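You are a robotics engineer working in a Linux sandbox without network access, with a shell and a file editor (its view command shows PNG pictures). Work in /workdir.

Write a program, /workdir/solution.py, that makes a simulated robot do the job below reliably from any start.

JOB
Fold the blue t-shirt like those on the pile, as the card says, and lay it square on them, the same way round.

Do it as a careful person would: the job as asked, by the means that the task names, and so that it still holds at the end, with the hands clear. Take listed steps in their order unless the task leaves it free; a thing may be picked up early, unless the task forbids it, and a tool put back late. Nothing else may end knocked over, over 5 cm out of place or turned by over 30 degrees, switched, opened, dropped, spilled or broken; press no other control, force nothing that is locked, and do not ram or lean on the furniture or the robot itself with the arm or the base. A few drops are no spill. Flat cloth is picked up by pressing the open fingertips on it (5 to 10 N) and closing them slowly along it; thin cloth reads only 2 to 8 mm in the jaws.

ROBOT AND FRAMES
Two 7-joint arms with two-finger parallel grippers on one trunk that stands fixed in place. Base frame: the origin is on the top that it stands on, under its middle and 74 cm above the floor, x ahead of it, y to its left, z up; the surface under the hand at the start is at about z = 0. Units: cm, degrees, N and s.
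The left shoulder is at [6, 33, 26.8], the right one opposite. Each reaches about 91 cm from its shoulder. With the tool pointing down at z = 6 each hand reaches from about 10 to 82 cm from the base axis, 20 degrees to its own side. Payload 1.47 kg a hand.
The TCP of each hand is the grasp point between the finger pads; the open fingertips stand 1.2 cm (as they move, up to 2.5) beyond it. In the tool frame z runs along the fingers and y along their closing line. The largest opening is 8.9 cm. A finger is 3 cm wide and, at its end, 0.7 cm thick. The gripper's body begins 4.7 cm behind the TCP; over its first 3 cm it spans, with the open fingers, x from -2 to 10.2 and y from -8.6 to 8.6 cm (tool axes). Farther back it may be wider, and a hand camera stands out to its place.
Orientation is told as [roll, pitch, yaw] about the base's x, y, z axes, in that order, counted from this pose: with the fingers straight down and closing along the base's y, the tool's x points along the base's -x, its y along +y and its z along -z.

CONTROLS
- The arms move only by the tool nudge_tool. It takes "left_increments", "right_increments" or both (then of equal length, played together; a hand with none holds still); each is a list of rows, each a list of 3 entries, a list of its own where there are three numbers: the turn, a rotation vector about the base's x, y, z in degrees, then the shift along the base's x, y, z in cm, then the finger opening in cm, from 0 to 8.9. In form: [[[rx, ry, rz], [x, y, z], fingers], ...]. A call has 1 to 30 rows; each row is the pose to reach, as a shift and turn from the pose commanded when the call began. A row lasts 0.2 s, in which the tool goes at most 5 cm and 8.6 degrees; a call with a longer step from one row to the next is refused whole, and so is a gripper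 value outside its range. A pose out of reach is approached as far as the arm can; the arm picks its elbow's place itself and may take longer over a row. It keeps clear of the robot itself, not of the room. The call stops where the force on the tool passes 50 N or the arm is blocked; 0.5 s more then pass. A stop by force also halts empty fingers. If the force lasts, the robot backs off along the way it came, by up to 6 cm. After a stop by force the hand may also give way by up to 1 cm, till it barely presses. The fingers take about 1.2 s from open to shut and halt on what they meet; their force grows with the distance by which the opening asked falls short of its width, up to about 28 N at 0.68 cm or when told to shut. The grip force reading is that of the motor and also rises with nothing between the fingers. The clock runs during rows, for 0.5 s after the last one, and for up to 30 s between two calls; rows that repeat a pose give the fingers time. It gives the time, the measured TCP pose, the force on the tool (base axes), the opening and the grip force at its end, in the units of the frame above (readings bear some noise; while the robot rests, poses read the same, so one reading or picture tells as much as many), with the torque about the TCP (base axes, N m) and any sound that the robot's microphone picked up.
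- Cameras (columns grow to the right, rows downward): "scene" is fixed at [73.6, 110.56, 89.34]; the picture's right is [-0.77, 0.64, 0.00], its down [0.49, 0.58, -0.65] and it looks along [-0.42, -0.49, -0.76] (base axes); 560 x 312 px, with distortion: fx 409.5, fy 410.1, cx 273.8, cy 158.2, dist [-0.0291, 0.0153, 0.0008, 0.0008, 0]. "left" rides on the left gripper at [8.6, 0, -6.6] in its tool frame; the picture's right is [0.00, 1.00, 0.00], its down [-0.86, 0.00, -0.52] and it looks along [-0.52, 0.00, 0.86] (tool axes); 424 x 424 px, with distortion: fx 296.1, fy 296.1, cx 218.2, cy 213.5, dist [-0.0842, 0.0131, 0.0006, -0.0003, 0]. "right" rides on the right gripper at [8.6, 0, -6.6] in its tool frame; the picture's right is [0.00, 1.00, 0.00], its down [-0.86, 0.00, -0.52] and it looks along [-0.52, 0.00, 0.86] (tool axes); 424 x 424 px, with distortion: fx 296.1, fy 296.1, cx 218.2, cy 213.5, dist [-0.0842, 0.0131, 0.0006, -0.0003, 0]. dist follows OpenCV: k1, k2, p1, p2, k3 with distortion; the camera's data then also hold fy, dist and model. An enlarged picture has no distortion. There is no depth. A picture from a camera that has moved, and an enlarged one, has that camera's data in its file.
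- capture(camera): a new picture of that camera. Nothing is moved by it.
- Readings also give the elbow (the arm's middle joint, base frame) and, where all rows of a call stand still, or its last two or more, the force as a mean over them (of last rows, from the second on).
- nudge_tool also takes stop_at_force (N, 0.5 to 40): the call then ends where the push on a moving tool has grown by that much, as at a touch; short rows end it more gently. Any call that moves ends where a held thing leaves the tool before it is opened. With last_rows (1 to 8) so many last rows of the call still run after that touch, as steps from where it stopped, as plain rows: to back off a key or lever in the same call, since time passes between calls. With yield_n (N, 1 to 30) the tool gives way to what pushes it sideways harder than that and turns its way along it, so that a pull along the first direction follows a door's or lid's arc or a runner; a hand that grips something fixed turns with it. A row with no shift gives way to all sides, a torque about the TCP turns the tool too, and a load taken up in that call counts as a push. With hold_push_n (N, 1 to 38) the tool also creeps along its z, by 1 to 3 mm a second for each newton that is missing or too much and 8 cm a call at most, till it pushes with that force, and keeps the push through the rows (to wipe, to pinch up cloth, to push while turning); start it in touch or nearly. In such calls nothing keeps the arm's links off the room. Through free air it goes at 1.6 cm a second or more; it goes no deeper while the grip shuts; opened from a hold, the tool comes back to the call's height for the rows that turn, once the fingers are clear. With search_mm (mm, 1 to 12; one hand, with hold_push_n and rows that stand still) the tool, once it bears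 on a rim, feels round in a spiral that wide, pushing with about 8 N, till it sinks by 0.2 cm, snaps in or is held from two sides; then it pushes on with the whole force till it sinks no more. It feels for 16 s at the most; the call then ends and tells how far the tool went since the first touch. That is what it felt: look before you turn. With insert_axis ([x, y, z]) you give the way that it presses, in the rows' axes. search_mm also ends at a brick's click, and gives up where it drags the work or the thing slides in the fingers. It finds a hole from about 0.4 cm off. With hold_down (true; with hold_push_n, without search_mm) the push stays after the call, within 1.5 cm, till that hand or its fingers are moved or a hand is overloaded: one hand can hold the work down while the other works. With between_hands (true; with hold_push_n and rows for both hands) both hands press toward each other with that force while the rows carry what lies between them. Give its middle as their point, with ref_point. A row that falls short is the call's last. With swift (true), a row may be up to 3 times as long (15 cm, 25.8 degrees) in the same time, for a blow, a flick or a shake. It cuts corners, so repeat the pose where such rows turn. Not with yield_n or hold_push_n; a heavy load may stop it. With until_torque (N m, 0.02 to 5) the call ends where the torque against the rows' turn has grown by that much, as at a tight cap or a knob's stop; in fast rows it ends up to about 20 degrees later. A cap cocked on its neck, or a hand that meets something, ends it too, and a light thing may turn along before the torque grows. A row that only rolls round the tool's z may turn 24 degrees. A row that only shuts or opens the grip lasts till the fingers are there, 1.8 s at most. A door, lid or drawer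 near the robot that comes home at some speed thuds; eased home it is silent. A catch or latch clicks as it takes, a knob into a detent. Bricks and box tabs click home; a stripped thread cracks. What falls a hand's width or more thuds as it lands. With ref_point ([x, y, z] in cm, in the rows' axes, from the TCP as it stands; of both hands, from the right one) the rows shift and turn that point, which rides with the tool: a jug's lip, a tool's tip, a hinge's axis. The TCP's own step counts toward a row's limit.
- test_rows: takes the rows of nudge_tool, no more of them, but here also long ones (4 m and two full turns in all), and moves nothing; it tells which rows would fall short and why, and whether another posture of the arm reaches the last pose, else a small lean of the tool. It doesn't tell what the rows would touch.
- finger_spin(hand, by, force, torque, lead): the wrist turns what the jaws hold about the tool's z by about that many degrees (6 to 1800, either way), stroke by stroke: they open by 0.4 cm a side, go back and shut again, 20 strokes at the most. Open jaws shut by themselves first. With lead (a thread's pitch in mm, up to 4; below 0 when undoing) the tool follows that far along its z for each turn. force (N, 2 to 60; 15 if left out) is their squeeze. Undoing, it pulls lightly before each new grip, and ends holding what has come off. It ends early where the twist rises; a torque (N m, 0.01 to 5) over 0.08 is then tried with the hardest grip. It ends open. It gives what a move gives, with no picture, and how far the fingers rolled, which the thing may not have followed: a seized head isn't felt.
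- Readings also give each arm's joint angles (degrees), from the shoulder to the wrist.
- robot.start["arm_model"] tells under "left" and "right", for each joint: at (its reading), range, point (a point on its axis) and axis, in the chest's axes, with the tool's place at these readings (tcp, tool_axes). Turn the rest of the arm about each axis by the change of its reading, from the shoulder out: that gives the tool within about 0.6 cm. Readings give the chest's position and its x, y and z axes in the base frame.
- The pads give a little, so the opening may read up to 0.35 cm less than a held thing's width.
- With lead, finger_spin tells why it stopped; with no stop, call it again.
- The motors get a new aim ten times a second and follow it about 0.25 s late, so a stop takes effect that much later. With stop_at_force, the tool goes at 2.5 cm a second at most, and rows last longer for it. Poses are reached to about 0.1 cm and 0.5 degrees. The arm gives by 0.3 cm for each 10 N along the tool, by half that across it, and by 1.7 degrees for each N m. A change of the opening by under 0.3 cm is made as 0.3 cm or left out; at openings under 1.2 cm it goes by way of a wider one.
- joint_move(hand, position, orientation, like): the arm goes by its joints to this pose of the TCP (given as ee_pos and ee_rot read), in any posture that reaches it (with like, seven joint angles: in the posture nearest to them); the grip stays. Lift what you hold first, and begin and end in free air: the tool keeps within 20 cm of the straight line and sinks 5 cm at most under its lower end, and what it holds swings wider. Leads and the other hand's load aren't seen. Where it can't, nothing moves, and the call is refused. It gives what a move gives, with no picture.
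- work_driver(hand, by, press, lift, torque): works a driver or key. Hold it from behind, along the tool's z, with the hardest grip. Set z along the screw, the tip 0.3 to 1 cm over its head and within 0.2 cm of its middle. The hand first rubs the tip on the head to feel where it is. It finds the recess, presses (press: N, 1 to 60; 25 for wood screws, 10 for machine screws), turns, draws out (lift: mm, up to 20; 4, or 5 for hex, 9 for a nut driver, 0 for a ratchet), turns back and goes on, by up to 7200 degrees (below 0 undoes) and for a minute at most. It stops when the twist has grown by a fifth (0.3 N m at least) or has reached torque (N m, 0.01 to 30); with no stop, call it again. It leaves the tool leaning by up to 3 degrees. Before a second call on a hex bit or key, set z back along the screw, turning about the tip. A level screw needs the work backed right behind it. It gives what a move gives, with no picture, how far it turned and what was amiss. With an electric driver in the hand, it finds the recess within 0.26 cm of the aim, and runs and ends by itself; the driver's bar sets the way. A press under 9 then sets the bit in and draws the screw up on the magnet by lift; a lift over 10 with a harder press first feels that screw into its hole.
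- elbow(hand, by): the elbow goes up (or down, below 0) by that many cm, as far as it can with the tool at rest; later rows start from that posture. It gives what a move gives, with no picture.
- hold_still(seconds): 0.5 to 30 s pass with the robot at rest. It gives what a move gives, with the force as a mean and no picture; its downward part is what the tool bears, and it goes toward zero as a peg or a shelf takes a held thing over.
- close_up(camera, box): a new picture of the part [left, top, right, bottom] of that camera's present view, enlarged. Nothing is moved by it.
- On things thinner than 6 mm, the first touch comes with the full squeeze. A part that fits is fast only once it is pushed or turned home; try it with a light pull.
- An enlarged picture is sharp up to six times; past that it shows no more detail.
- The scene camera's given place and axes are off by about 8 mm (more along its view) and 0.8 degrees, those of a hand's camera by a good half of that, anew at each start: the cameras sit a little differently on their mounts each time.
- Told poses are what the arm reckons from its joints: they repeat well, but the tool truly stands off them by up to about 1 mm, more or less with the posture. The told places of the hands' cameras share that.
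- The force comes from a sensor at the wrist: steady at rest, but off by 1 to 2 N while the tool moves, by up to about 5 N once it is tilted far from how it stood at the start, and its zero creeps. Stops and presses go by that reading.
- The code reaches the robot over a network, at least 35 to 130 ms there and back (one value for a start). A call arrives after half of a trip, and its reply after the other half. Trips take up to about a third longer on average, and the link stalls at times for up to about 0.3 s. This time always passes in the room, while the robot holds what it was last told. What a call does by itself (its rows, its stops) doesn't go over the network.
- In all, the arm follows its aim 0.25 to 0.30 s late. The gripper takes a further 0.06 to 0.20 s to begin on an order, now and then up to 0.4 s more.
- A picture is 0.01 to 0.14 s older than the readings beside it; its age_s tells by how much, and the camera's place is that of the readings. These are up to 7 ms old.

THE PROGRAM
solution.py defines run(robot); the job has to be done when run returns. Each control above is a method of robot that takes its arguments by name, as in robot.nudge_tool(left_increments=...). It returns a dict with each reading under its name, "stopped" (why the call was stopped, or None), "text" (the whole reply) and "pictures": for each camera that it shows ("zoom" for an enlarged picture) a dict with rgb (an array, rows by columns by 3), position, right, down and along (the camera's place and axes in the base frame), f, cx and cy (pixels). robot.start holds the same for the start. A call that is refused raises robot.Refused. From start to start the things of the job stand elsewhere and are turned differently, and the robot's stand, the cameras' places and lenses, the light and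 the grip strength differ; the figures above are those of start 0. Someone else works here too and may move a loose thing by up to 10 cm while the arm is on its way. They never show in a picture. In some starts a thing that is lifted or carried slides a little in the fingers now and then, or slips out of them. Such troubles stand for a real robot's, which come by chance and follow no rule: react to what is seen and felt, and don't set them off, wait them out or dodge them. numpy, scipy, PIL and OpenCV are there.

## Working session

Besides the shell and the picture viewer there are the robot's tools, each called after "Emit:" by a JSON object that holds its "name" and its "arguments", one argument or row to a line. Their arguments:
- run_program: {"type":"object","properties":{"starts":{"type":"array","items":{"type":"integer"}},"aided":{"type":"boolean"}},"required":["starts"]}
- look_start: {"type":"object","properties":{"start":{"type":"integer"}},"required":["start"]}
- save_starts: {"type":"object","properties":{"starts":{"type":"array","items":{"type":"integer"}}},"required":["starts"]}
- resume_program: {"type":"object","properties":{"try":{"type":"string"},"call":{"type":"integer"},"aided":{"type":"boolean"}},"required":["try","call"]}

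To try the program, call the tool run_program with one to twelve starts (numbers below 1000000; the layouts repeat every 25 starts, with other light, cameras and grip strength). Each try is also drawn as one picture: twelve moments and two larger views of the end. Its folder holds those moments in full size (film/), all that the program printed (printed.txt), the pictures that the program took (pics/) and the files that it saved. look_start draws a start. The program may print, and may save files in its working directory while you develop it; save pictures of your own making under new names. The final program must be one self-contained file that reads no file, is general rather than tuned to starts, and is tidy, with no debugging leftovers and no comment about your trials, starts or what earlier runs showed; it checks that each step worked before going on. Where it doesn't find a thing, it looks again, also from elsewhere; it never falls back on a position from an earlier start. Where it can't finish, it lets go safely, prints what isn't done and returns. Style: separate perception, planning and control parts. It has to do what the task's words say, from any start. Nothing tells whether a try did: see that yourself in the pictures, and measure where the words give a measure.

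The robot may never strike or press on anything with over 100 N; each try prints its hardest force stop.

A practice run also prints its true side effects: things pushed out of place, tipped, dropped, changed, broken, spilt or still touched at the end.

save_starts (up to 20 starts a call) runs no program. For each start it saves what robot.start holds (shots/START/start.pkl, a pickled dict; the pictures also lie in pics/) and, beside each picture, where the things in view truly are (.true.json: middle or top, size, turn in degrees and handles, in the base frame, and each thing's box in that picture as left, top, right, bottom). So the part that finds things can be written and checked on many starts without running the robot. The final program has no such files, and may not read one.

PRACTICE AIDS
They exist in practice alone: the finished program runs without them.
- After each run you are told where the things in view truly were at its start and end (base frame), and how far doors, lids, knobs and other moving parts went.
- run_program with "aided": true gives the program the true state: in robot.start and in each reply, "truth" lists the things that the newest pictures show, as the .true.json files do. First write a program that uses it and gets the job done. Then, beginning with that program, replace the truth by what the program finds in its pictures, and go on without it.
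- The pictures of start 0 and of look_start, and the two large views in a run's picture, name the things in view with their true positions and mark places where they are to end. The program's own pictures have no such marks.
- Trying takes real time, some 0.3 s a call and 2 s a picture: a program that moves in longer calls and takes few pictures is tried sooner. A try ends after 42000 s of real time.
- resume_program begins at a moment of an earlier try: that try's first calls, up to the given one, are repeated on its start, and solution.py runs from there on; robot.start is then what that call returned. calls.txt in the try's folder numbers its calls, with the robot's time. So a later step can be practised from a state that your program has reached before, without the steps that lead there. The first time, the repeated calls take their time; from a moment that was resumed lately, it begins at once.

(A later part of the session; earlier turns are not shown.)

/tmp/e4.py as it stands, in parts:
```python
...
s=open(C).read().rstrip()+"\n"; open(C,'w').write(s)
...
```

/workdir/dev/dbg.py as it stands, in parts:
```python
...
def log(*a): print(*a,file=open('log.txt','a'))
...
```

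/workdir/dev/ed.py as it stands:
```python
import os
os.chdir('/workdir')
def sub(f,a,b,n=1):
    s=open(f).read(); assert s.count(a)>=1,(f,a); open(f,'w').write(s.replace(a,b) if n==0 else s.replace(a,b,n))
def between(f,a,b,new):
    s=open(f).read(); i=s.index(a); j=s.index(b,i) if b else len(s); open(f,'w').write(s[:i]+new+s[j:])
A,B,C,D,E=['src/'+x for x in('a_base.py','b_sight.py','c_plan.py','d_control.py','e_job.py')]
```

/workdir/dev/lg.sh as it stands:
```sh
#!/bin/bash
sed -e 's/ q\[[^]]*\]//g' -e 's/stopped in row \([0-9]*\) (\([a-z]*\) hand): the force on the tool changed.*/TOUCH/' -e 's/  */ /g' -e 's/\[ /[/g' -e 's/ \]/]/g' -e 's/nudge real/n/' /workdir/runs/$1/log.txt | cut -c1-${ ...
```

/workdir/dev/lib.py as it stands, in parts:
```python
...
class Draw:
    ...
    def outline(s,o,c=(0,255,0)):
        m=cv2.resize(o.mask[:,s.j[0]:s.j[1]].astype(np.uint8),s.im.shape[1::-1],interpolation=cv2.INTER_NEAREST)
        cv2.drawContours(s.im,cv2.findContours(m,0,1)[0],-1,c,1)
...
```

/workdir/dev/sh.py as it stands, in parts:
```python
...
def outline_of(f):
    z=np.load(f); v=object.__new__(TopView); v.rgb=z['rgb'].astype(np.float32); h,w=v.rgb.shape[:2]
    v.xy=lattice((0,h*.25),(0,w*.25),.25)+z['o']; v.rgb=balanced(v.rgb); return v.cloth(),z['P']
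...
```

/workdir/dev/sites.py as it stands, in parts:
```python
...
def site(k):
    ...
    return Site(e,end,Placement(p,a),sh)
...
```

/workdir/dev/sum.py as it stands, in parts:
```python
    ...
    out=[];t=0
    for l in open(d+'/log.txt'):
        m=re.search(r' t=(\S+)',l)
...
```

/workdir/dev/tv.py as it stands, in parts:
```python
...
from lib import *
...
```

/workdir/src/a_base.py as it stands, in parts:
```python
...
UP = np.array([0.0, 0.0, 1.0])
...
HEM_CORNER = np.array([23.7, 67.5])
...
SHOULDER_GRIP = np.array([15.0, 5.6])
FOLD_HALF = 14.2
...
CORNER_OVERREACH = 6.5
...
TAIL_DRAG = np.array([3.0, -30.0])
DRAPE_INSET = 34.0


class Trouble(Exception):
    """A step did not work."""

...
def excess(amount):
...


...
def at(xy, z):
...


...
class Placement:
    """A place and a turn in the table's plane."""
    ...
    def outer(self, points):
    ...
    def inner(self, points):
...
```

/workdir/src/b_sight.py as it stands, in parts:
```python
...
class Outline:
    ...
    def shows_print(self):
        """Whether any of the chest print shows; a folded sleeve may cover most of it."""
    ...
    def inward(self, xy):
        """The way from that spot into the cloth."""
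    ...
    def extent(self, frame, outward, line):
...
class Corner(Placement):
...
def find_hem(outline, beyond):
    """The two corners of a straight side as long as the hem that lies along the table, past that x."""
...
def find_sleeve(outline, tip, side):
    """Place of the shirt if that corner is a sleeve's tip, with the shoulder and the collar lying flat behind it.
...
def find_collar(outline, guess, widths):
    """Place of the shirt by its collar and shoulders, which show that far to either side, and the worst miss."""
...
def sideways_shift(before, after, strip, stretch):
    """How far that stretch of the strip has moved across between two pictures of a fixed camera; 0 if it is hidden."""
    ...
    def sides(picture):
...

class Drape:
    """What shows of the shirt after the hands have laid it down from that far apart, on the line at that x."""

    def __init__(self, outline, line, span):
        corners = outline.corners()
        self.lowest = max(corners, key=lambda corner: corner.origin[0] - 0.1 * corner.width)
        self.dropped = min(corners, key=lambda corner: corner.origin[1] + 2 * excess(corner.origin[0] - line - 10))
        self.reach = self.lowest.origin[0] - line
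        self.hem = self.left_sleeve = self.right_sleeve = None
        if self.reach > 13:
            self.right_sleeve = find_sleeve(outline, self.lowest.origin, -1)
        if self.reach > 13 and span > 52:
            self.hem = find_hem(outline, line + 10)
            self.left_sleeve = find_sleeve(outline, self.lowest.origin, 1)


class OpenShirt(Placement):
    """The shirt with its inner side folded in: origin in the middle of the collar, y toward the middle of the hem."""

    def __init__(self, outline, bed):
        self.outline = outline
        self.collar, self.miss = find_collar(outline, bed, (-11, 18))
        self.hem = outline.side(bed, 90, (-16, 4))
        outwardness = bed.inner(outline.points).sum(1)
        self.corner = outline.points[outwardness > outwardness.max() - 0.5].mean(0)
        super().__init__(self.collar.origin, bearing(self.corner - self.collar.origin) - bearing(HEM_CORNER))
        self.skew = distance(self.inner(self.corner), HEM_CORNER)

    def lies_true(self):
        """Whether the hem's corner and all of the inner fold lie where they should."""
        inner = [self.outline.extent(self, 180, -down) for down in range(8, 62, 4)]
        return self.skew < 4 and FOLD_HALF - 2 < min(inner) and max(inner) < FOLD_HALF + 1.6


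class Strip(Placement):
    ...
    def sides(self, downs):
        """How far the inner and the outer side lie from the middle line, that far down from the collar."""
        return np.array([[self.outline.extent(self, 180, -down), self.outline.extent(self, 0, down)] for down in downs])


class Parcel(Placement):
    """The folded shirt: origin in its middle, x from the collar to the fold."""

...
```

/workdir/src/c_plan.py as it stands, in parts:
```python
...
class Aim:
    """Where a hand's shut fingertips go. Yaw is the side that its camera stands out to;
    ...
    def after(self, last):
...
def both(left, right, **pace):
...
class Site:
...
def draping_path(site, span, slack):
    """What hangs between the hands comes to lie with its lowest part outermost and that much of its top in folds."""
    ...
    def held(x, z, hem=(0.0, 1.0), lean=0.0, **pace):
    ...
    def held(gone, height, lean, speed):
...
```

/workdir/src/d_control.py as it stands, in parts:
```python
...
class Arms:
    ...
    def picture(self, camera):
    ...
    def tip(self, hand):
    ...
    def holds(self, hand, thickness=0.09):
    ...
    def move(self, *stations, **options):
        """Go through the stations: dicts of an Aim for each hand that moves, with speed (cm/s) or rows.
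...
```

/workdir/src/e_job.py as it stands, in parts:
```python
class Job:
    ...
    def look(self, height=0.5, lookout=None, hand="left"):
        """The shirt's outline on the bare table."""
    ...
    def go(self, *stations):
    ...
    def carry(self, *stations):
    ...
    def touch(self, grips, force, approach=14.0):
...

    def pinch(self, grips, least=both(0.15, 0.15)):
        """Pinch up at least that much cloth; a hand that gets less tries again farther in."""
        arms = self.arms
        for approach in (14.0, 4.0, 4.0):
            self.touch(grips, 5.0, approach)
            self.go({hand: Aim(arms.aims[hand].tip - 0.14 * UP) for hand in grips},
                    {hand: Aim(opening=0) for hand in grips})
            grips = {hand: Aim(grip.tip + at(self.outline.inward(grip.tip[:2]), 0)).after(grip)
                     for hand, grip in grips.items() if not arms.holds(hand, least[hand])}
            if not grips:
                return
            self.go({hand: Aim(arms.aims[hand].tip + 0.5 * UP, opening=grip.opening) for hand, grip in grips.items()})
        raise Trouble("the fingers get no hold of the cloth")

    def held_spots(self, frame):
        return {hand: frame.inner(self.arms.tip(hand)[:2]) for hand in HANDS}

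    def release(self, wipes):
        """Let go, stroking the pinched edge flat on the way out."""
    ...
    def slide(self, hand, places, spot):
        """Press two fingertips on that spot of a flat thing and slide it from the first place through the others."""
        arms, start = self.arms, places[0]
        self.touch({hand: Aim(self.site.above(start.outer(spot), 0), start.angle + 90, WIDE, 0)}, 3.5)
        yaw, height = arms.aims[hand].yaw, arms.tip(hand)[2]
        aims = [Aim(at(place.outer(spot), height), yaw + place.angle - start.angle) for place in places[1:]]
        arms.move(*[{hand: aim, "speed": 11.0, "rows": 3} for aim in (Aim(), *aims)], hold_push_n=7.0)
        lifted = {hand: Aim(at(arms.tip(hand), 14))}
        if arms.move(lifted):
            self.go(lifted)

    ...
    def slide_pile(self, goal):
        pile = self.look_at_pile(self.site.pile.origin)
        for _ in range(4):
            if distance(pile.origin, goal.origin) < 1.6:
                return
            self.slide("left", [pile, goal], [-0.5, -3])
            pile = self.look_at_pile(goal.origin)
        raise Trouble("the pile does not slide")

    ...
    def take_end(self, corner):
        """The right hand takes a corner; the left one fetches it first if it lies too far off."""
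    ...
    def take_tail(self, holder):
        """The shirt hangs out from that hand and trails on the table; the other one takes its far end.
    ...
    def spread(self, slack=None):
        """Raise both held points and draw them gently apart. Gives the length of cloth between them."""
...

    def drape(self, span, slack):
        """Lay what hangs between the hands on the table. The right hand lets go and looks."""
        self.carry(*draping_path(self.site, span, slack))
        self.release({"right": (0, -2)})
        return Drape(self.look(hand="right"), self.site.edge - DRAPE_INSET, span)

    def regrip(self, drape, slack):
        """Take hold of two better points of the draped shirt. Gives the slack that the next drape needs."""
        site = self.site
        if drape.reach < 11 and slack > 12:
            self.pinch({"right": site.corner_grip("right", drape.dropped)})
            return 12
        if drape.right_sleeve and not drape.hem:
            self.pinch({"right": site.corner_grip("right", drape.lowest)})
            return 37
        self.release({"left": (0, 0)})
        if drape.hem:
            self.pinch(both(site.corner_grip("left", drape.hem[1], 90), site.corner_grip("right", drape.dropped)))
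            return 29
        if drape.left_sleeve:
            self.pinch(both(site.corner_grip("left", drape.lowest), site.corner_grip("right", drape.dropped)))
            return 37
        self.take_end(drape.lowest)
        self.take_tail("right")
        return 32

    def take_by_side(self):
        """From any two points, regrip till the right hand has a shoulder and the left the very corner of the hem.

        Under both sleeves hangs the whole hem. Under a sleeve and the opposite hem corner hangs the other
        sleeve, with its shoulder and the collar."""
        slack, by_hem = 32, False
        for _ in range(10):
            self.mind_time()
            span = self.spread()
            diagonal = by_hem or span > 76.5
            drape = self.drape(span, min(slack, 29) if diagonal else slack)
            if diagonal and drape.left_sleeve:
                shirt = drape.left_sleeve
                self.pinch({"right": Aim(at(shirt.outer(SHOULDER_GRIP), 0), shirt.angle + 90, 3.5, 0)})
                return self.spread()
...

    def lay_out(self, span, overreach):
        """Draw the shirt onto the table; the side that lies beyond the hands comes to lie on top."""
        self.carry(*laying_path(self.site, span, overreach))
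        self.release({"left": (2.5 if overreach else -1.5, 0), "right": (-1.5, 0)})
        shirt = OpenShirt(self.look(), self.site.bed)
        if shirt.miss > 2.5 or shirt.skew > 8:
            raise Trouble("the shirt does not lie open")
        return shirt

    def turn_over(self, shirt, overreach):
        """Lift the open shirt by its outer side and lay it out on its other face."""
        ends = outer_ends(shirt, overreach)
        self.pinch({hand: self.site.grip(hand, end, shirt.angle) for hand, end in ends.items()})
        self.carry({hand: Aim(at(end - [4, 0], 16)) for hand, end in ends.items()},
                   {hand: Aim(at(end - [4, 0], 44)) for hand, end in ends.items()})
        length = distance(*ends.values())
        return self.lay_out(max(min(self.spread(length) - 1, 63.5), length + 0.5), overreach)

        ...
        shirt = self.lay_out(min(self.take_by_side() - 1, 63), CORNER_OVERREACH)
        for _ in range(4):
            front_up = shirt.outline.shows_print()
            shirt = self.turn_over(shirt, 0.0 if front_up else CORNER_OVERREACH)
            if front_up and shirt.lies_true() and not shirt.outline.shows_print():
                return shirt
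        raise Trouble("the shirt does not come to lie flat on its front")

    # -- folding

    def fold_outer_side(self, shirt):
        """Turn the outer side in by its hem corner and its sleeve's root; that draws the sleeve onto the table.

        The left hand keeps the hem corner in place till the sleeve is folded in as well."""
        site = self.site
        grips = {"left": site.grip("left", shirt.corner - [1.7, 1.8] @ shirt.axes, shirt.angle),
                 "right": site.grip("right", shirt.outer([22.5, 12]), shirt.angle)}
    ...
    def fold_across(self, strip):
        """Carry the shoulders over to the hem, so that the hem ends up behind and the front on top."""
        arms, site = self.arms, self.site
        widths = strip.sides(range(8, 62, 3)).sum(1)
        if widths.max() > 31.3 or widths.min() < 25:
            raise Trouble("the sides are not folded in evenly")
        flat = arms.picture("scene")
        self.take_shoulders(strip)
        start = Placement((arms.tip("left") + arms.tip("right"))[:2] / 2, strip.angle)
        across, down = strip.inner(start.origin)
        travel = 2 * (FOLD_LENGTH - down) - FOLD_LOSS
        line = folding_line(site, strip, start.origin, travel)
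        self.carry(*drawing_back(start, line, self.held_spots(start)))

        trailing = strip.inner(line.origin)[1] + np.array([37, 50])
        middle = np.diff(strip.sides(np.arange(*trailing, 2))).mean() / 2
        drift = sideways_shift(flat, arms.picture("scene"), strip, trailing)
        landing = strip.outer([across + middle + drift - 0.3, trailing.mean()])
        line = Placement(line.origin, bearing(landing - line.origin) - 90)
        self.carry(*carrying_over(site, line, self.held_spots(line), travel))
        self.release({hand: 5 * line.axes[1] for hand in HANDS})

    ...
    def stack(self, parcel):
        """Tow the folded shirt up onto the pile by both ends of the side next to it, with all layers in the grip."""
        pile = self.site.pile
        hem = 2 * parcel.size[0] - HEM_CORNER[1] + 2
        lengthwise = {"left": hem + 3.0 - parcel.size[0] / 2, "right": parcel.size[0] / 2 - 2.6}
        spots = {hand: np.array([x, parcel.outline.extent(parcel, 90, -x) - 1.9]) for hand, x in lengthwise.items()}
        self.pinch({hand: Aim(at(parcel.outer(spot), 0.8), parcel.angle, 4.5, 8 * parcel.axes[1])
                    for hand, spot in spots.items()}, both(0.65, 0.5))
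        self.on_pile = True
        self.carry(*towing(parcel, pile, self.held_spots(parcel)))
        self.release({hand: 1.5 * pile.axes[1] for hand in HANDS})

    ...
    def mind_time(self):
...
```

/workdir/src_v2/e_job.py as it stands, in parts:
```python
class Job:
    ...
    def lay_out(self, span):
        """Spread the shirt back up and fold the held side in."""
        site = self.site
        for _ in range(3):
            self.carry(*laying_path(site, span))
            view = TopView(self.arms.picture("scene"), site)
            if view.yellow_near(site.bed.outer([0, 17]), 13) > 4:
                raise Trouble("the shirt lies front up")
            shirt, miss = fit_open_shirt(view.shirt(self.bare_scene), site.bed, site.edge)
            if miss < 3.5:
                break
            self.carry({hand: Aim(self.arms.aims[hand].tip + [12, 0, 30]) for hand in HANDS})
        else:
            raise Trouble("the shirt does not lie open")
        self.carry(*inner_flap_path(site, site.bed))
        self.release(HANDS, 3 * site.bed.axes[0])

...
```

```bash
cd /workdir; python dev/tv.py 5 0.95 'lay_out' 035_start111 036_start203 036_start206 040_start312; for r in 035_start111 036_start203 036_start206 040_start312 040_start322 040_start302 040_start304 036_start200 036_start201 036_start205; do echo $r; dev/lg.sh $r 250 | awk '/>> turn_over/{f=1; printf "  [%s", $NF} f&&/\| l .*\| r /{n=split($0,a," o"); split(a[2],b," "); split(a[3],c," "); if(b[1]<2){printf " %s/%s", b[1],c[1]; last=$0}} /= turn_over|!! turn_over/{f=0; sub(/.*\| l/,"",last); print "]", last}'; done
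```

```text
035_start111
  [6.5) 0.44/0.36 0.44/0.31 0.44/0.31 0.44/0.31 0.39/0.31 0.39/0.31]  [21.2 54.6 2.4] F[0.1 -0.1 -0.1] o0.39 | r [15.6 -7.3 1.9] F[0.2 0.1 0.2] o0.31 
  [0.0) 0.23/0.36 0.23/0.36 0.23/0.36 0.23/0.36 0.23/0.36 0.23/0.36]  [15.5 55.1 2.1] F[0.7 -1.4 0.] o0.23 | r [15.6 -7.4 2.] F[0.9 0.4 0.1] o0.36 
  [6.5) 0.39/0.23 0.39/0.23 0.39/0.23 0.39/0.23 0.39/0.23 0.39/0.23]  [21. 50.9 2.5] F[0.4 -0.3 0.2] o0.39 | r [15.4 -7.4 1.8] F[0.8 -0.3 0.] o0.23 
  [0.0) 0.36/0.39 0.36/0.39 0.36/0.36 0.36/0.36 0.31/0.36 0.31/0.36]  [15.5 53.2 2.] F[0.4 -0.4 0.2] o0.31 | r [15.6 -7.4 2.1] F[0.7 -0.1 0.2] o0.36 
036_start203
  [0.0) 0.36/0.36 0.33/0.36 0.33/0.36 0.27/0.36 0.27/0.36 0.27/0.36]  [3.2 72.2 2.] F[-0.1 -0.4 -0.1] o0.27 | r [3.1 12.1 2.] F[0.7 0.3 -0.5] o0.36 
  [6.5) 0.45/0.39 0.39/0.39 0.39/0.39 0.39/0.39 0.36/0.39 0.36/0.36]  [8.6 71.7 2.5] F[0.1 -0.6 0.5] o0.36 | r [3.2 12. 1.8] F[0.4 0.2 -0.5] o0.36 
  [0.0) 0.27/0.33 0.27/0.33 0.27/0.33 0.27/0.33 0.27/0.33 0.27/0.33]  [3.1 72.3 2.] F[0.2 -0.4 0.1] o0.27 | r [3.1 12.1 2.] F[0.2 0.8 -0.4] o0.33 
  [0.0) 0.48/0.45 0.48/0.39 0.45/0.39 0.45/0.45 0.39/0.45 0.39/0.45]  [3.1 72.8 2.1] F[-0.4 -0.5 0.9] o0.39 | r [3.2 12.1 2.] F[0.9 0.9 -0.9] o0.45 
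036_start206
  [0.0) 0.32/0.4 0.29/0.36 0.29/0.36 0.29/0.36 0.29/0.36 0.29/0.36]  [-1.1 76.3 2.1] F[0.6 -0.3 -0.4] o0.29 | r [-1.3 13.3 2.] F[1.2 0.6 -0.3] o0.36 
  [6.5) 0.49/0.23 0.43/0.23 0.43/0.23 0.43/0.23 0.4/0.23 0.4/0.23]  [4.3 76.2 2.5] F[-0.1 -0.1 0.2] o0.4 | r [-1.3 13.3 1.9] F[0.9 0.6 -0.2] o0.23 
  [0.0) 0.4/0.36 0.4/0.36 0.36/0.36 0.36/0.36 0.36/0.36 0.36/0.36]  [-1.3 74.1 2.1] F[0.5 -0.5 -0.2] o0.36 | r [-1.3 13.2 2.] F[0.7 0.3 -0.5] o0.36 
040_start312
  [0.0) 0.29/0.36 0.29/0.36 0.29/0.36 0.29/0.36 0.25/0.36 0.25/0.36]  [-1.8 74.2 2.1] F[-0.1 -0.9 0.4] o0.25 | r [-1.7 13.4 2.] F[0. 0.6 -0.1] o0.36 
  [0.0) 0.36/0.43 0.32/0.4 0.29/0.4 0.29/0.4 0.29/0.4 0.29/0.4]  [-1.8 74.4 2.1] F[-1.1 -0.7 0.9] o0.29 | r [-1.8 13.4 1.9] F[-0.5 0.1 0.1] o0.4 
  [6.5)040_start322
  [0.0) 0.23/0.47 0.23/0.47 0.23/0.47 0.23/0.43 0.23/0.43 0.23/0.43]  [3.7 72.7 2.1] F[0.4 -1. -0.3] o0.23 | r [3.7 11.6 2.] F[0.6 1.1 0.4] o0.43 
  [6.5) 0.47/0.43 0.39/0.27 0.39/0.27 0.23/0.27 0.23/0.27 0.23/0.27]  [9.3 74.9 2.6] F[-0.2 -0.2 0.] o0.23 | r [3.6 11.6 2.] F[0.3 0.6 0.2] o0.27 
  [6.5) 0.23/0.43 0.23/0.43 0.23/0.43 0.23/0.43 0.23/0.43 0.23/0.43]  [9.2 73.7 2.5] F[-0.6 0.2 0.1] o0.23 | r [3.6 11.5 1.8] F[0.1 1.5 -0.1] o0.43 
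  [0.0) 0.27/0.43 0.23/0.43 0.23/0.43 0.23/0.43 0.23/0.43 0.23/0.43]  [3.7 73.3 2.] F[-0. -0.3 0.2] o0.23 | r [3.7 11.5 2.] F[0.3 1.1 -0.4] o0.43 
040_start302
  [0.0) 0.41/0.43 0.41/0.43 0.36/0.43 0.36/0.41 0.36/0.43 0.36/0.43]  [3.1 74. 2.1] F[0.3 -0.6 0.2] o0.36 | r [3.2 12.1 2.] F[0.5 0.6 0.4] o0.43 
  [0.0) 0.41/0.43 0.41/0.43 0.36/0.43 0.36/0.43 0.31/0.43 0.31/0.43]  [3.2 73.4 2.] F[-0. -0.1 -0.2] o0.31 | r [3.1 12. 2.] F[0.7 0.7 0.4] o0.43 
040_start304
  [0.0) 0.41/0.43 0.41/0.43 0.41/0.43 0.35/0.43 0.35/0.43 0.35/0.43]  [-1.8 73.9 2.1] F[-0. -0.7 0.1] o0.35 | r [-1.9 13.1 2.] F[0.6 1.3 -0.4] o0.43 
036_start200
  [0.0) 0.4/0.43 0.4/0.43 0.4/0.43 0.4/0.4 0.4/0.4 0.4/0.4]  [23.5 54.1 2.] F[1.2 -1.1 0.3] o0.4 | r [23.5 -7.4 2.1] F[0.5 0.8 0.3] o0.4 
036_start201
  [0.0) 0.29/0.43 0.29/0.43 0.29/0.43 0.29/0.43 0.24/0.43 0.24/0.43]  [3.5 73.7 2.] F[0.1 -0.6 0.3] o0.24 | r [3.4 12.1 2.1] F[0.4 0.2 0.3] o0.43 
036_start205
  [0.0) 0.4/0.36 0.4/0.36 0.4/0.36 0.4/0.36 0.36/0.36 0.36/0.36]  [5.3 68. 2.] F[0.1 -0.8 0.] o0.36 | r [5.3 8. 2.] F[-0. 0.6 0.3] o0.36 
```

View /workdir/v/a.png

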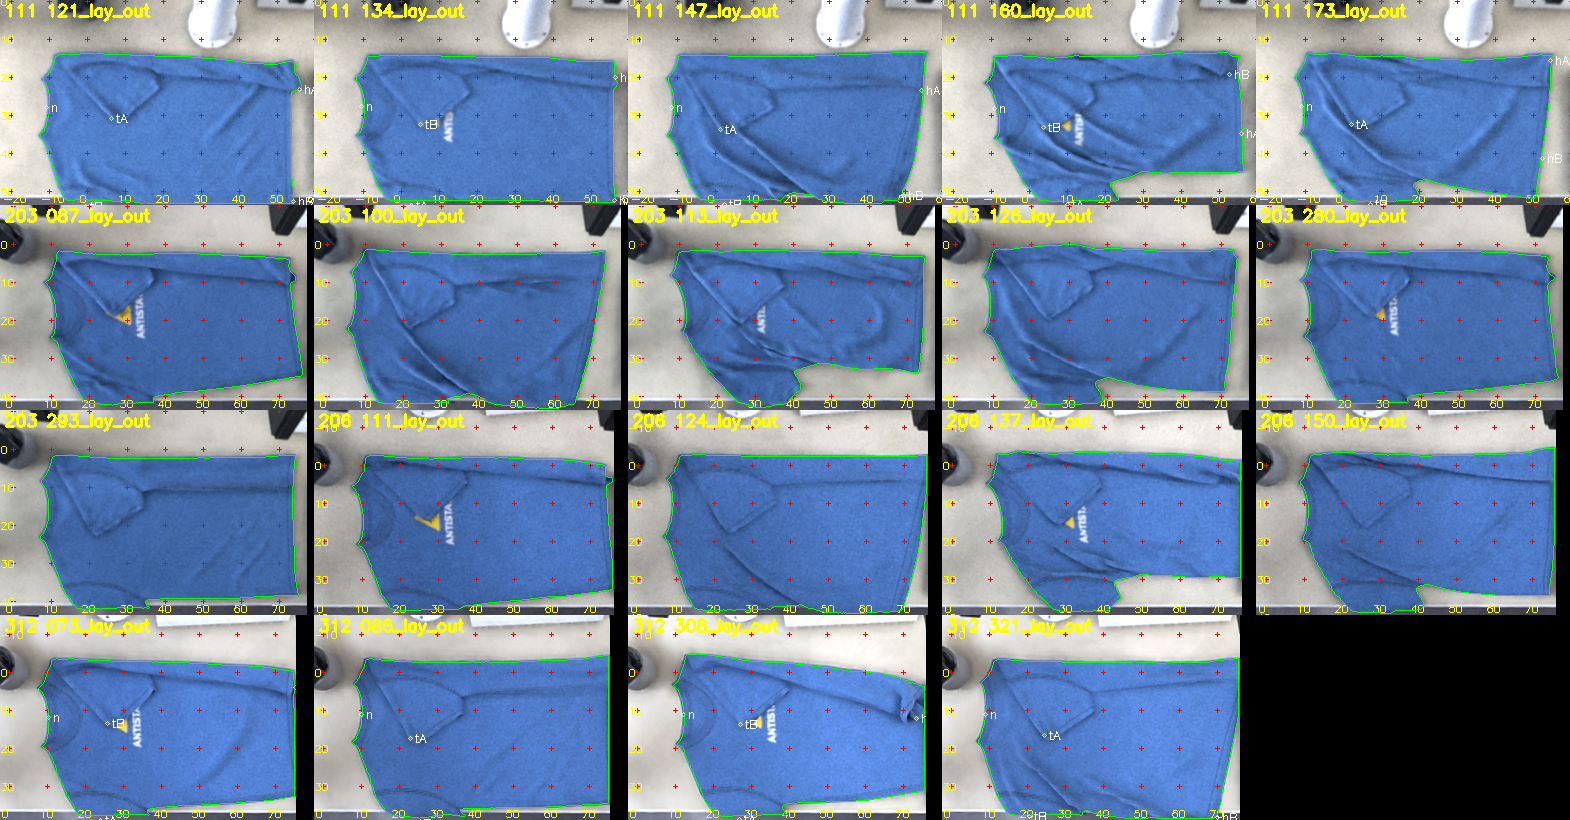

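```bash
cd /workdir/dev; cat > /tmp/y5.py <<'E'
from sh import *
def vecs(s): return np.array([[float(x) for x in t.split()] for t in re.findall(r'\[([^]]*)\]',s)])
R=[]
for d in sorted(glob.glob('/workdir/runs/03[2-6]*')+glob.glob('/workdir/runs/040*')):
    if not os.path.exists(d+'/log.txt'): continue
    T=open(d+'/log.txt').read()
    for m in re.finditer(r'>> turn_over \(<[^\n]* 0\.0\)(.*?)#(\d+) pic left',T,re.S):
        f=d+'/top_%03d_lay_out.npz'%int(m.group(2))
        if not os.path.exists(f): continue
        o,P=outline_of(f); b=re.search(r'site .*<\[ *(\S+) +(\S+?) *\] 0.0 >',T); bed=Placement([float(b.group(1)),float(b.group(2))],0)
        try: s=OpenShirt(o,bed)
        except Trouble: continue
        g=[ln for ln in m.group(1).split('\n') if re.search(r'\| l .* o0\.\d+ .*\| r ',ln)]
        os_=[float(re.findall(r' o([\d.]+)',x)[0]) for x in g]; v=vecs(g[0].split('| l')[1].split(' o')[0])
        t=[ln for ln in m.group(1).split('\n') if 'stopped' in ln and '| l' in ln][0]; tv=vecs(t.split('| l')[1].split(' o')[0])
        R.append((os_[0],os_[2],os_[-1],d[-12:].replace('_start','/'),m.group(2),'touch z',tv[0,2],'F',tv[1,2],'shut z',v[0,2],'F',v[1,2],'skew',(s.inner(s.corner)-HEM_CORNER).round(1).tolist(),'hemang',round(s.hem.angle-90-s.angle),s.lies_true()))
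for r in sorted(R): print(*r)
E
PYTHONPATH=.:$PYTHONPATH python /tmp/y5.py
```

```text
0.23 0.23 0.23 035/111 147 touch z 0.2 F 2.4 shut z 0.2 F 4.2 skew [-2.0, -5.8] hemang -6 False
0.23 0.23 0.23 040/322 85 touch z 0.4 F 1.5 shut z 0.4 F 2.1 skew [-1.5, -4.4] hemang -4 False
0.27 0.23 0.23 040/322 229 touch z 0.3 F 2.2 shut z 0.3 F 3.3 skew [-2.7, -7.7] hemang -5 False
0.27 0.27 0.27 036/203 126 touch z 0.2 F 1.6 shut z 0.2 F 2.9 skew [-1.3, -3.7] hemang -4 True
0.29 0.29 0.24 /035/57 163 touch z 0.0 F 1.3 shut z 0.1 F 3.4 skew [0.0, 0.1] hemang 0 True
0.29 0.29 0.24 036/201 81 touch z 0.4 F 1.5 shut z 0.4 F 3.3 skew [0.1, 0.4] hemang 0 True
0.29 0.29 0.25 040/312 86 touch z 0.2 F 2.2 shut z 0.2 F 3.4 skew [-0.3, -0.8] hemang 0 True
0.29 0.29 0.29 036/219 82 touch z 0.3 F 1.2 shut z 0.3 F 2.9 skew [0.2, 0.7] hemang 0 True
0.32 0.29 0.29 036/206 124 touch z 0.2 F 1.1 shut z 0.2 F 2.9 skew [-1.3, -3.7] hemang -5 False
0.33 0.33 0.26 036/216 251 touch z 0.3 F 1.5 shut z 0.3 F 3.0 skew [0.2, 0.7] hemang 0 True
0.36 0.29 0.29 040/312 321 touch z 0.3 F 2.0 shut z 0.3 F 3.1 skew [-1.1, -3.2] hemang -6 False
0.36 0.32 0.29 036/210 321 touch z 0.3 F 2.5 shut z 0.3 F 3.9 skew [-0.8, -2.2] hemang 0 True
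0.36 0.32 0.32 036/208 92 touch z 0.6 F 1.4 shut z 0.5 F 2.9 skew [-0.0, -0.1] hemang -1 True
0.36 0.32 0.32 040/324 123 touch z 0.3 F 1.2 shut z 0.3 F 3.3 skew [-0.2, -0.6] hemang -1 True
0.36 0.33 0.27 036/203 100 touch z 0.2 F 1.7 shut z 0.2 F 3.1 skew [-2.1, -6.0] hemang -5 False
0.36 0.33 0.33 040/307 315 touch z 0.3 F 2.5 shut z 0.3 F 3.4 skew [0.1, 0.3] hemang 0 True
0.36 0.36 0.31 035/111 173 touch z 0.3 F 2.4 shut z 0.2 F 3.9 skew [-1.5, -4.3] hemang -6 False
0.36 0.36 0.32 036/210 192 touch z 0.3 F 2.2 shut z 0.3 F 3.1 skew [-0.5, -1.3] hemang 0 True
0.37 0.32 0.32 /035/62 141 touch z 0.3 F 1.9 shut z 0.4 F 3.1 skew [-0.0, -0.0] hemang 0 True
0.37 0.33 0.33 040/314 316 touch z 0.4 F 1.6 shut z 0.4 F 3.2 skew [-0.2, -0.6] hemang 0 True
0.39 0.36 0.33 040/307 83 touch z 0.3 F 1.4 shut z 0.3 F 2.8 skew [-0.0, -0.1] hemang -1 True
0.39 0.39 0.36 036/213 101 touch z 0.2 F 1.9 shut z 0.2 F 2.8 skew [-0.2, -0.5] hemang 0 True
0.4 0.35 0.35 /035/67 123 touch z 0.3 F 2.0 shut z 0.3 F 3.2 skew [-0.1, -0.3] hemang 1 True
0.4 0.36 0.32 040/317 208 touch z 0.3 F 1.7 shut z 0.3 F 2.9 skew [0.1, 0.3] hemang -1 True
0.4 0.36 0.36 036/206 150 touch z 0.2 F 1.8 shut z 0.2 F 3.4 skew [-0.9, -2.5] hemang -2 True
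0.4 0.4 0.36 /035/98 187 touch z 0.2 F 2.4 shut z 0.2 F 5.4 skew [0.3, 0.7] hemang 1 True
0.4 0.4 0.36 036/205 82 touch z 0.3 F 1.6 shut z 0.3 F 3.3 skew [-0.1, -0.4] hemang 0 True
0.4 0.4 0.4 036/200 96 touch z 0.3 F 2.0 shut z 0.3 F 4.2 skew [0.1, 0.2] hemang 0 True
0.41 0.36 0.31 040/302 276 touch z 0.3 F 1.0 shut z 0.3 F 2.7 skew [0.2, 0.6] hemang 1 True
0.41 0.36 0.36 040/302 104 touch z 0.3 F 2.1 shut z 0.3 F 3.0 skew [0.2, 0.5] hemang 0 True
0.41 0.41 0.35 040/304 95 touch z 0.3 F 1.7 shut z 0.3 F 3.1 skew [-0.3, -0.7] hemang -1 True
0.43 0.32 0.32 /035/52 139 touch z 0.3 F 1.5 shut z 0.3 F 3.4 skew [-0.1, -0.4] hemang -2 True
0.43 0.4 0.4 036/216 81 touch z 0.3 F 1.5 shut z 0.3 F 3.0 skew [-0.2, -0.5] hemang 0 True
0.43 0.41 0.36 /035/54 169 touch z 0.3 F 1.1 shut z 0.3 F 2.6 skew [0.2, 0.7] hemang 0 True
0.44 0.39 0.37 /035/64 170 touch z 0.3 F 2.5 shut z 0.3 F 3.8 skew [0.2, 0.6] hemang 0 True
0.44 0.4 0.23 040/317 85 touch z 0.3 F 1.5 shut z 0.4 F 3.2 skew [0.1, 0.4] hemang 0 True
0.44 0.4 0.36 036/211 92 touch z 0.3 F 2.4 shut z 0.3 F 5.0 skew [-0.1, -0.2] hemang 0 True
0.44 0.4 0.4 040/323 94 touch z 0.2 F 3.1 shut z 0.3 F 5.6 skew [-0.0, -0.0] hemang 1 True
0.44 0.41 0.37 040/309 87 touch z 0.2 F 1.4 shut z 0.3 F 3.2 skew [-0.2, -0.7] hemang 1 True
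0.44 0.41 0.37 040/315 95 touch z 0.2 F 1.9 shut z 0.2 F 3.9 skew [0.2, 0.4] hemang 0 True
0.45 0.38 0.35 040/320 106 touch z 0.3 F 2.2 shut z 0.4 F 3.7 skew [-0.1, -0.2] hemang 0 True
0.45 0.45 0.4 /035/90 78 touch z 0.2 F 2.7 shut z 0.2 F 4.4 skew [-0.1, -0.3] hemang -1 True
0.47 0.44 0.39 036/218 81 touch z 0.3 F 2.0 shut z 0.3 F 3.6 skew [-0.2, -0.6] hemang 0 True
0.48 0.4 0.24 /035/70 200 touch z 0.3 F 1.6 shut z 0.3 F 3.4 skew [0.1, 0.2] hemang 1 True
0.48 0.45 0.39 036/203 293 touch z 0.2 F 2.5 shut z 0.2 F 3.5 skew [-0.1, -0.4] hemang 1 True
0.53 0.47 0.43 /035/59 114 touch z 0.3 F 1.8 shut z 0.3 F 3.8 skew [0.3, 0.8] hemang 0 True
```

```bash
cd /workdir; grep -E 'R hA[0-9] L hB[0-9] |R hB[0-9] L hA[0-9] ' /tmp/dr.txt; python dev/tv.py 3 1.3 '126_drape|094_drape|211_drape|280_drape|300_drape|115_drape|136_drape|152_drape|325_drape' 034_start86 034_start71 040_start304 040_start314 040_start322 040_start317
```

```text
86 126 span 47 sl 29 r 35 D 64 at 0.10 w84 R hA2 L hB1 low tA1 HEM  
```

View /workdir/v/a.png

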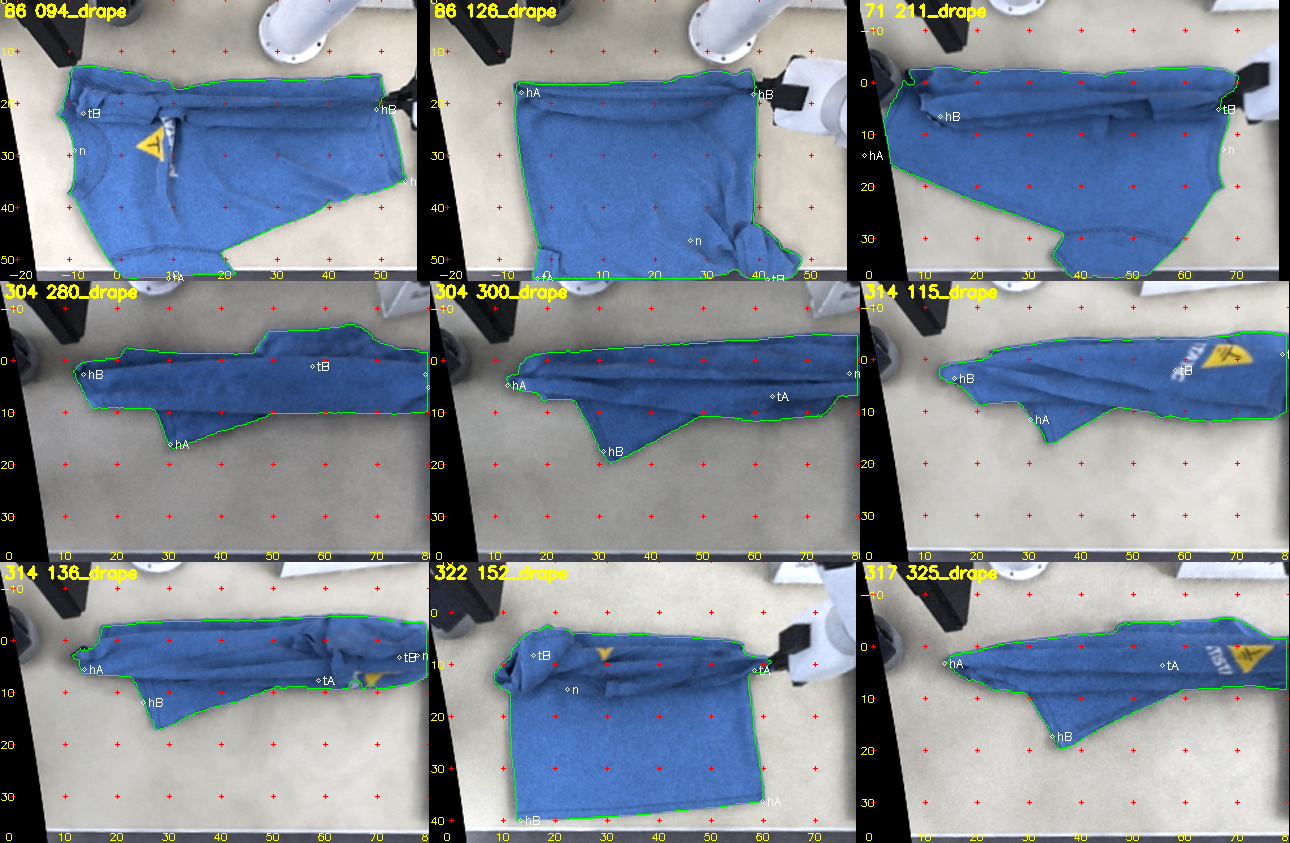

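```bash
cd /workdir; cp -r src src_v11; grep 'sl 29' /tmp/dr.txt | grep LS | awk '{print $10}' | sort -n | uniq -c | head -5; cd dev; cat > /tmp/x.py <<'E'
from ed import *
sub(A,'''DRAPE_INSET = 34.0
''','''DRAPE_INSET = 34.0

# How much of a draped shirt has to lie in folds for its lowest part to stay on the table, by how it is held.
SLACK = {"anyhow": 32, "sleeves": 37, "diagonal": 29, "hem": 46, "bunched": 12}
''')
between(B,'class Drape:','class OpenShirt','''class Drape:
    """What shows of the shirt after the hands have laid it down from that far apart, on the line at that x."""

    def __init__(self, outline, line, span, slack):
        corners = outline.corners()
        self.span, self.slack = span, slack
        self.lowest = max(corners, key=lambda corner: corner.origin[0] - 0.1 * corner.width)
        self.dropped = min(corners, key=lambda corner: corner.origin[1] + 2 * excess(corner.origin[0] - line - 10))
        self.reach = self.lowest.origin[0] - line
        self.hem = self.collar = self.left_sleeve = self.right_sleeve = None
        if self.reach < 13:
            return
        self.hem = find_hem(outline, line + 10)
        if self.reach + slack > 49.5:
            self.right_sleeve = find_sleeve(outline, self.lowest.origin, -1)
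            self.left_sleeve = find_sleeve(outline, self.lowest.origin, 1) if span > 52 else None
        if slack == SLACK["hem"] and span < 51 and not self.hem:
            middle = Placement([line, outline.points[outline.points[:, 0] > line + 10, 1].mean()], 0)
            collar, miss = find_collar(outline, Placement(middle.outer([outline.extent(middle, 0, 0), 0]), 90), (-12, 17))
            self.collar = collar if miss < 1.5 else None

    def lopsided(self):
        """Whether the lowest corner lies toward the dropped end, as the second corner of the hem does by the first."""
        return 13 < self.lowest.origin[1] - self.dropped.origin[1] < 0.46 * self.span


''')
between(E,'    def drape(self','    def lay_out','''    def drape(self, span, slack):
        """Lay what hangs between the hands on the table. The right hand lets go and looks."""
        self.carry(*draping_path(self.site, span, slack))
        self.release({"right": (0, -2)})
        if span < 51:
            self.carry({"left": Aim(self.arms.aims["left"].tip + [0, 56 - span, 6])})
        return Drape(self.look(hand="right"), self.site.edge - DRAPE_INSET, span, slack)

    def regrip(self, drape):
        """Take hold of two better points of the draped shirt. Gives the slack that the next drape needs."""
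        grip = self.site.corner_grip
        if drape.reach < 11 and drape.slack > SLACK["bunched"]:
            self.pinch({"right": grip("right", drape.dropped)})
            return max(drape.slack - 20, SLACK["bunched"])
        if drape.right_sleeve and not drape.hem:
            self.pinch({"right": grip("right", drape.lowest)})
            return SLACK["sleeves"]
        self.release({"left": (0, 0)})
        if drape.hem and drape.span > 58:
            self.pinch(both(grip("left", drape.hem[1], 90), grip("right", drape.dropped)))
            return SLACK["diagonal"]
        if drape.hem:
            self.pinch(both(grip("left", drape.hem[1], 90), grip("right", drape.hem[0], 90)))
            return SLACK["hem"]
        if drape.left_sleeve:
            self.pinch(both(grip("left", drape.lowest), grip("right", drape.dropped)))
            return SLACK["sleeves"]
        if drape.lopsided() and drape.slack != SLACK["hem"]:
            self.pinch({"right": grip("right", drape.dropped)})
            self.carry({"right": Aim(self.arms.aims["right"].tip + [7, -4, 12])})
            self.pinch({"left": grip("left", drape.lowest)})
            return SLACK["hem"]
        self.take_end(drape.lowest)
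        self.take_tail("right")
        return SLACK["anyhow"]

    def take_by_side(self):
        """From any two points, regrip till the right hand has a shoulder and the left the very corner of the hem.

        Under both sleeves hangs the whole hem, and under the hem the collar. Under a sleeve and the opposite
        hem corner hangs the other sleeve, with its shoulder and the collar."""
        slack = SLACK["anyhow"]
        for _ in range(10):
            self.mind_time()
            span = self.spread()
            drape = self.drape(span, min(slack, SLACK["diagonal"]) if span > 76.5 else slack)
            shirt = drape.left_sleeve if drape.slack == SLACK["diagonal"] else drape.collar
            if shirt:
                self.pinch({"right": Aim(at(shirt.outer(SHOULDER_GRIP), 0), shirt.angle + 90, 3.5, 0)})
                return self.spread()
            slack = self.regrip(drape)
        raise Trouble("the shirt does not come untangled")

''')
sub(E,'''        self.pinch({hand: self.site.grip(hand, end, shirt.angle) for hand, end in ends.items()})
''','''        self.pinch(both(self.site.grip("left", ends["left"], shirt.angle, 4.0),
                        self.site.grip("right", ends["right"], shirt.angle)), both(0.0 if overreach else 0.365, 0.0))
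''')
between(E,'''        for _ in range(4):
            front_up''','''    # -- folding''','''        for _ in range(3):
            front_up = shirt.outline.shows_print()
            shirt = self.turn_over(shirt, 0.0 if front_up else CORNER_OVERREACH)
            if front_up and not shirt.lies_true():
                break
            if front_up and not shirt.outline.shows_print():
                return shirt
        raise Trouble("the shirt does not come to lie flat on its front")

''')
sub(B,'''        """Whether the hem's corner and all of the inner fold lie where they should."""''','''        """Whether the hem and all of the inner fold lie where they should."""''')
sub(B,'''        return self.skew < 4 and FOLD_HALF - 2 < min(inner) and max(inner) < FOLD_HALF + 1.6''','''        square = self.skew < 4 and abs(self.hem.angle - 90 - self.angle) < 3.5
        return square and FOLD_HALF - 2 < min(inner) and max(inner) < FOLD_HALF + 1.6''')
between(E,'    def pinch(','    def held_spots','''    def pinch(self, grips, wanted=both(0.0, 0.0)):
        """Pinch up cloth; a hand that gets none, or less than the wanted thickness, tries again farther in."""
        arms = self.arms
        for approach, share in ((14.0, 1.0), (4.0, 0.9), (4.0, 0.6)):
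            self.touch(grips, 5.0, approach)
            self.go({hand: Aim(arms.aims[hand].tip - 0.19 * UP) for hand in grips},
                    {hand: Aim(opening=0) for hand in grips})
            grips = {hand: Aim(grip.tip + at(self.outline.inward(grip.tip[:2]), 0)).after(grip)
                     for hand, grip in grips.items() if not arms.holds(hand, max(0.15, share * wanted[hand]))}
            if not grips:
                return
            self.go({hand: Aim(arms.aims[hand].tip + 0.5 * UP, opening=grip.opening) for hand, grip in grips.items()})
        raise Trouble("the fingers get no hold of the cloth")

''')
sub(E,'''        arms.move(*[{hand: aim, "speed": 11.0, "rows": 3} for aim in (Aim(), *aims)], hold_push_n=7.0)''',
'''        arms.move({"rows": 11}, *[{hand: aim, "speed": 11.0, "rows": 4} for aim in aims], hold_push_n=7.0)''')
sub(E,'''        middle = np.diff(strip.sides(np.arange(*trailing, 2))).mean() / 2
        drift = sideways_shift(flat, arms.picture("scene"), strip, trailing)
        landing = strip.outer([across + middle + drift - 0.3, trailing.mean()])
''','''        drift = strip.middle(np.arange(*trailing, 2)) + sideways_shift(flat, arms.picture("scene"), strip, trailing)
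        landing = strip.outer([across - strip.middle([7]) + 0.4 * drift - 0.4, trailing.mean()])
''')
sub(B,'''self.outline.extent(self, 0, down)] for down in downs])
''','''self.outline.extent(self, 0, down)] for down in downs])

    def middle(self, downs):
        return np.diff(self.sides(downs)).mean() / 2
''')
sub(E,'''"left": hem + 3.0 - parcel.size[0] / 2''','''"left": min(hem + 4.0, 12.5) - parcel.size[0] / 2''')
E
PYTHONPATH=. python /tmp/x.py; cd ..; dev/lg.sh 040_start304 | grep -A7 '>> slide (left' | head -30
```

```text
      1 48
      4 50
      4 51
      7 52
     12 53
>> slide (left (<[15.7 83.8] 4.4 > <[16.5 95.] 0.0 >) (-0.5 -3))
#16 n 3 t=29.9 | l [15.4 80.8 6.1] F[0.2 0.2 0.6] o8.87 
#17 n 2 t=32.3 | l [15.4 80.7 2.6] F[0.1 -0.4 0.2] o8.87 TOUCH
#18 n 5 t=34.7 | l [15.9 92. 2.4] F[-1.8 -3.6 6.6] o8.96 
#19 n 2 t=35.9 | l [16. 91.9 13.4] F[-0.3 0. -1.1] o8.87 
#20 n 3 t=40.1 | l [16.5 95.1 50.2] F[-0.6 0.1 -0.3] o8.87 | r [58.4 -15.2 35.1] F[0.2 0.1 0.] o8.84 
#21 pic left TRUTH [16.7 46.1 0.3] [21. 42.9 0.2] [9.1 37.1 0.1] [4.1 54.7 0.1] [13.2 45.3 0.9] C [12.2 29.8] [23.8 41.] [15.9 58.8] [0.1 48.2] open 0.13 top 11.4 
#22 n 1 t=42.2 | l [16.5 77. 58.] F[-0.2 0.1 -0.3] o8.87 | r [58.4 -15.3 34.9] F[-0.1 -0.1 -0.1] o8.84 
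--
>> slide (left (<[16.8 94.2] -0.4 > <[17.5 52.4] 2.2 >) (-0.5 -3))
#146 n 3 t=391.5 | l [16.3 91.3 6.3] F[0. 0.1 1.] o8.84 
#147 n 2 t=393.8 | l [16.3 91.1 2.9] F[-0.2 -0.1 0.5] o8.84 TOUCH
#148 n 9 t=398.8 | l [17.2 49.7 2.3] F[0.4 3.3 7.1] o8.96 
#149 n 2 t=400.2 | l [17.1 49.5 13.6] F[-0.2 0.1 0.3] o8.84 
#150 n 3 t=404.4 | l [17.5 52.4 50.] F[0. 0.3 0.4] o8.84 | r [58.5 -15.2 35.] F[0.3 0.1 0.] o8.87 
#151 joint real 1 t=405.8 | l [17.6 52.3 50.] F[-0.2 0.1 0.2] o8.84 
#152 pic left TRUTH [9.2 10.3 0.8] [9.2 24.4 1.4] [14.3 20.8 0.5] [16.8 12.2 1.] [2.2 16.4 0.2] C [3.8 2.9] [36.4 3.4] [35.8 31.3] [3.6 30.] open 0.29 top 4.3 
--
>> slide (left (<[16.8 53.2] 9.8 > <[16.5 95.] 0.0 >) (-0.5 -3))
#184 n 4 t=480.3 | l [16.8 50.3 6.] F[-0.1 -0.1 0.5] o8.87 
#185 n 3 t=482.8 | l [16.8 50.2 2.6] F[-0.9 -0.5 1.6] o8.87 TOUCH
#186 n 10 t=488.2 | l [16. 92. 2.4] F[-0.7 -3.3 5.7] o8.96 
#187 n 2 t=489.8 | l [16. 91.9 13.5] F[-0.1 0.1 0.3] o8.87 
#188 n 3 t=494.0 | l [16.5 95.1 50.] F[-0.2 0.2 0.5] o8.87 | r [58.4 -15.2 35.] F[0.3 0.6 -0.3] o8.87 
#189 joint real 2 t=496.6 | l [16.5 95. 50.] F[-0.4 0.2 0.3] o8.87 
#190 pic left TRUTH [14.7 5.7 1.1] [24.1 15. 0.2] [16.7 27.9 0.1] [11. 19.7 0.1] [11. 31.4 4.2] C [25. 2.8] [25.1 31.5] [11.1 33.3] [14.4 3.] open 0.16 top 11.7 
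```

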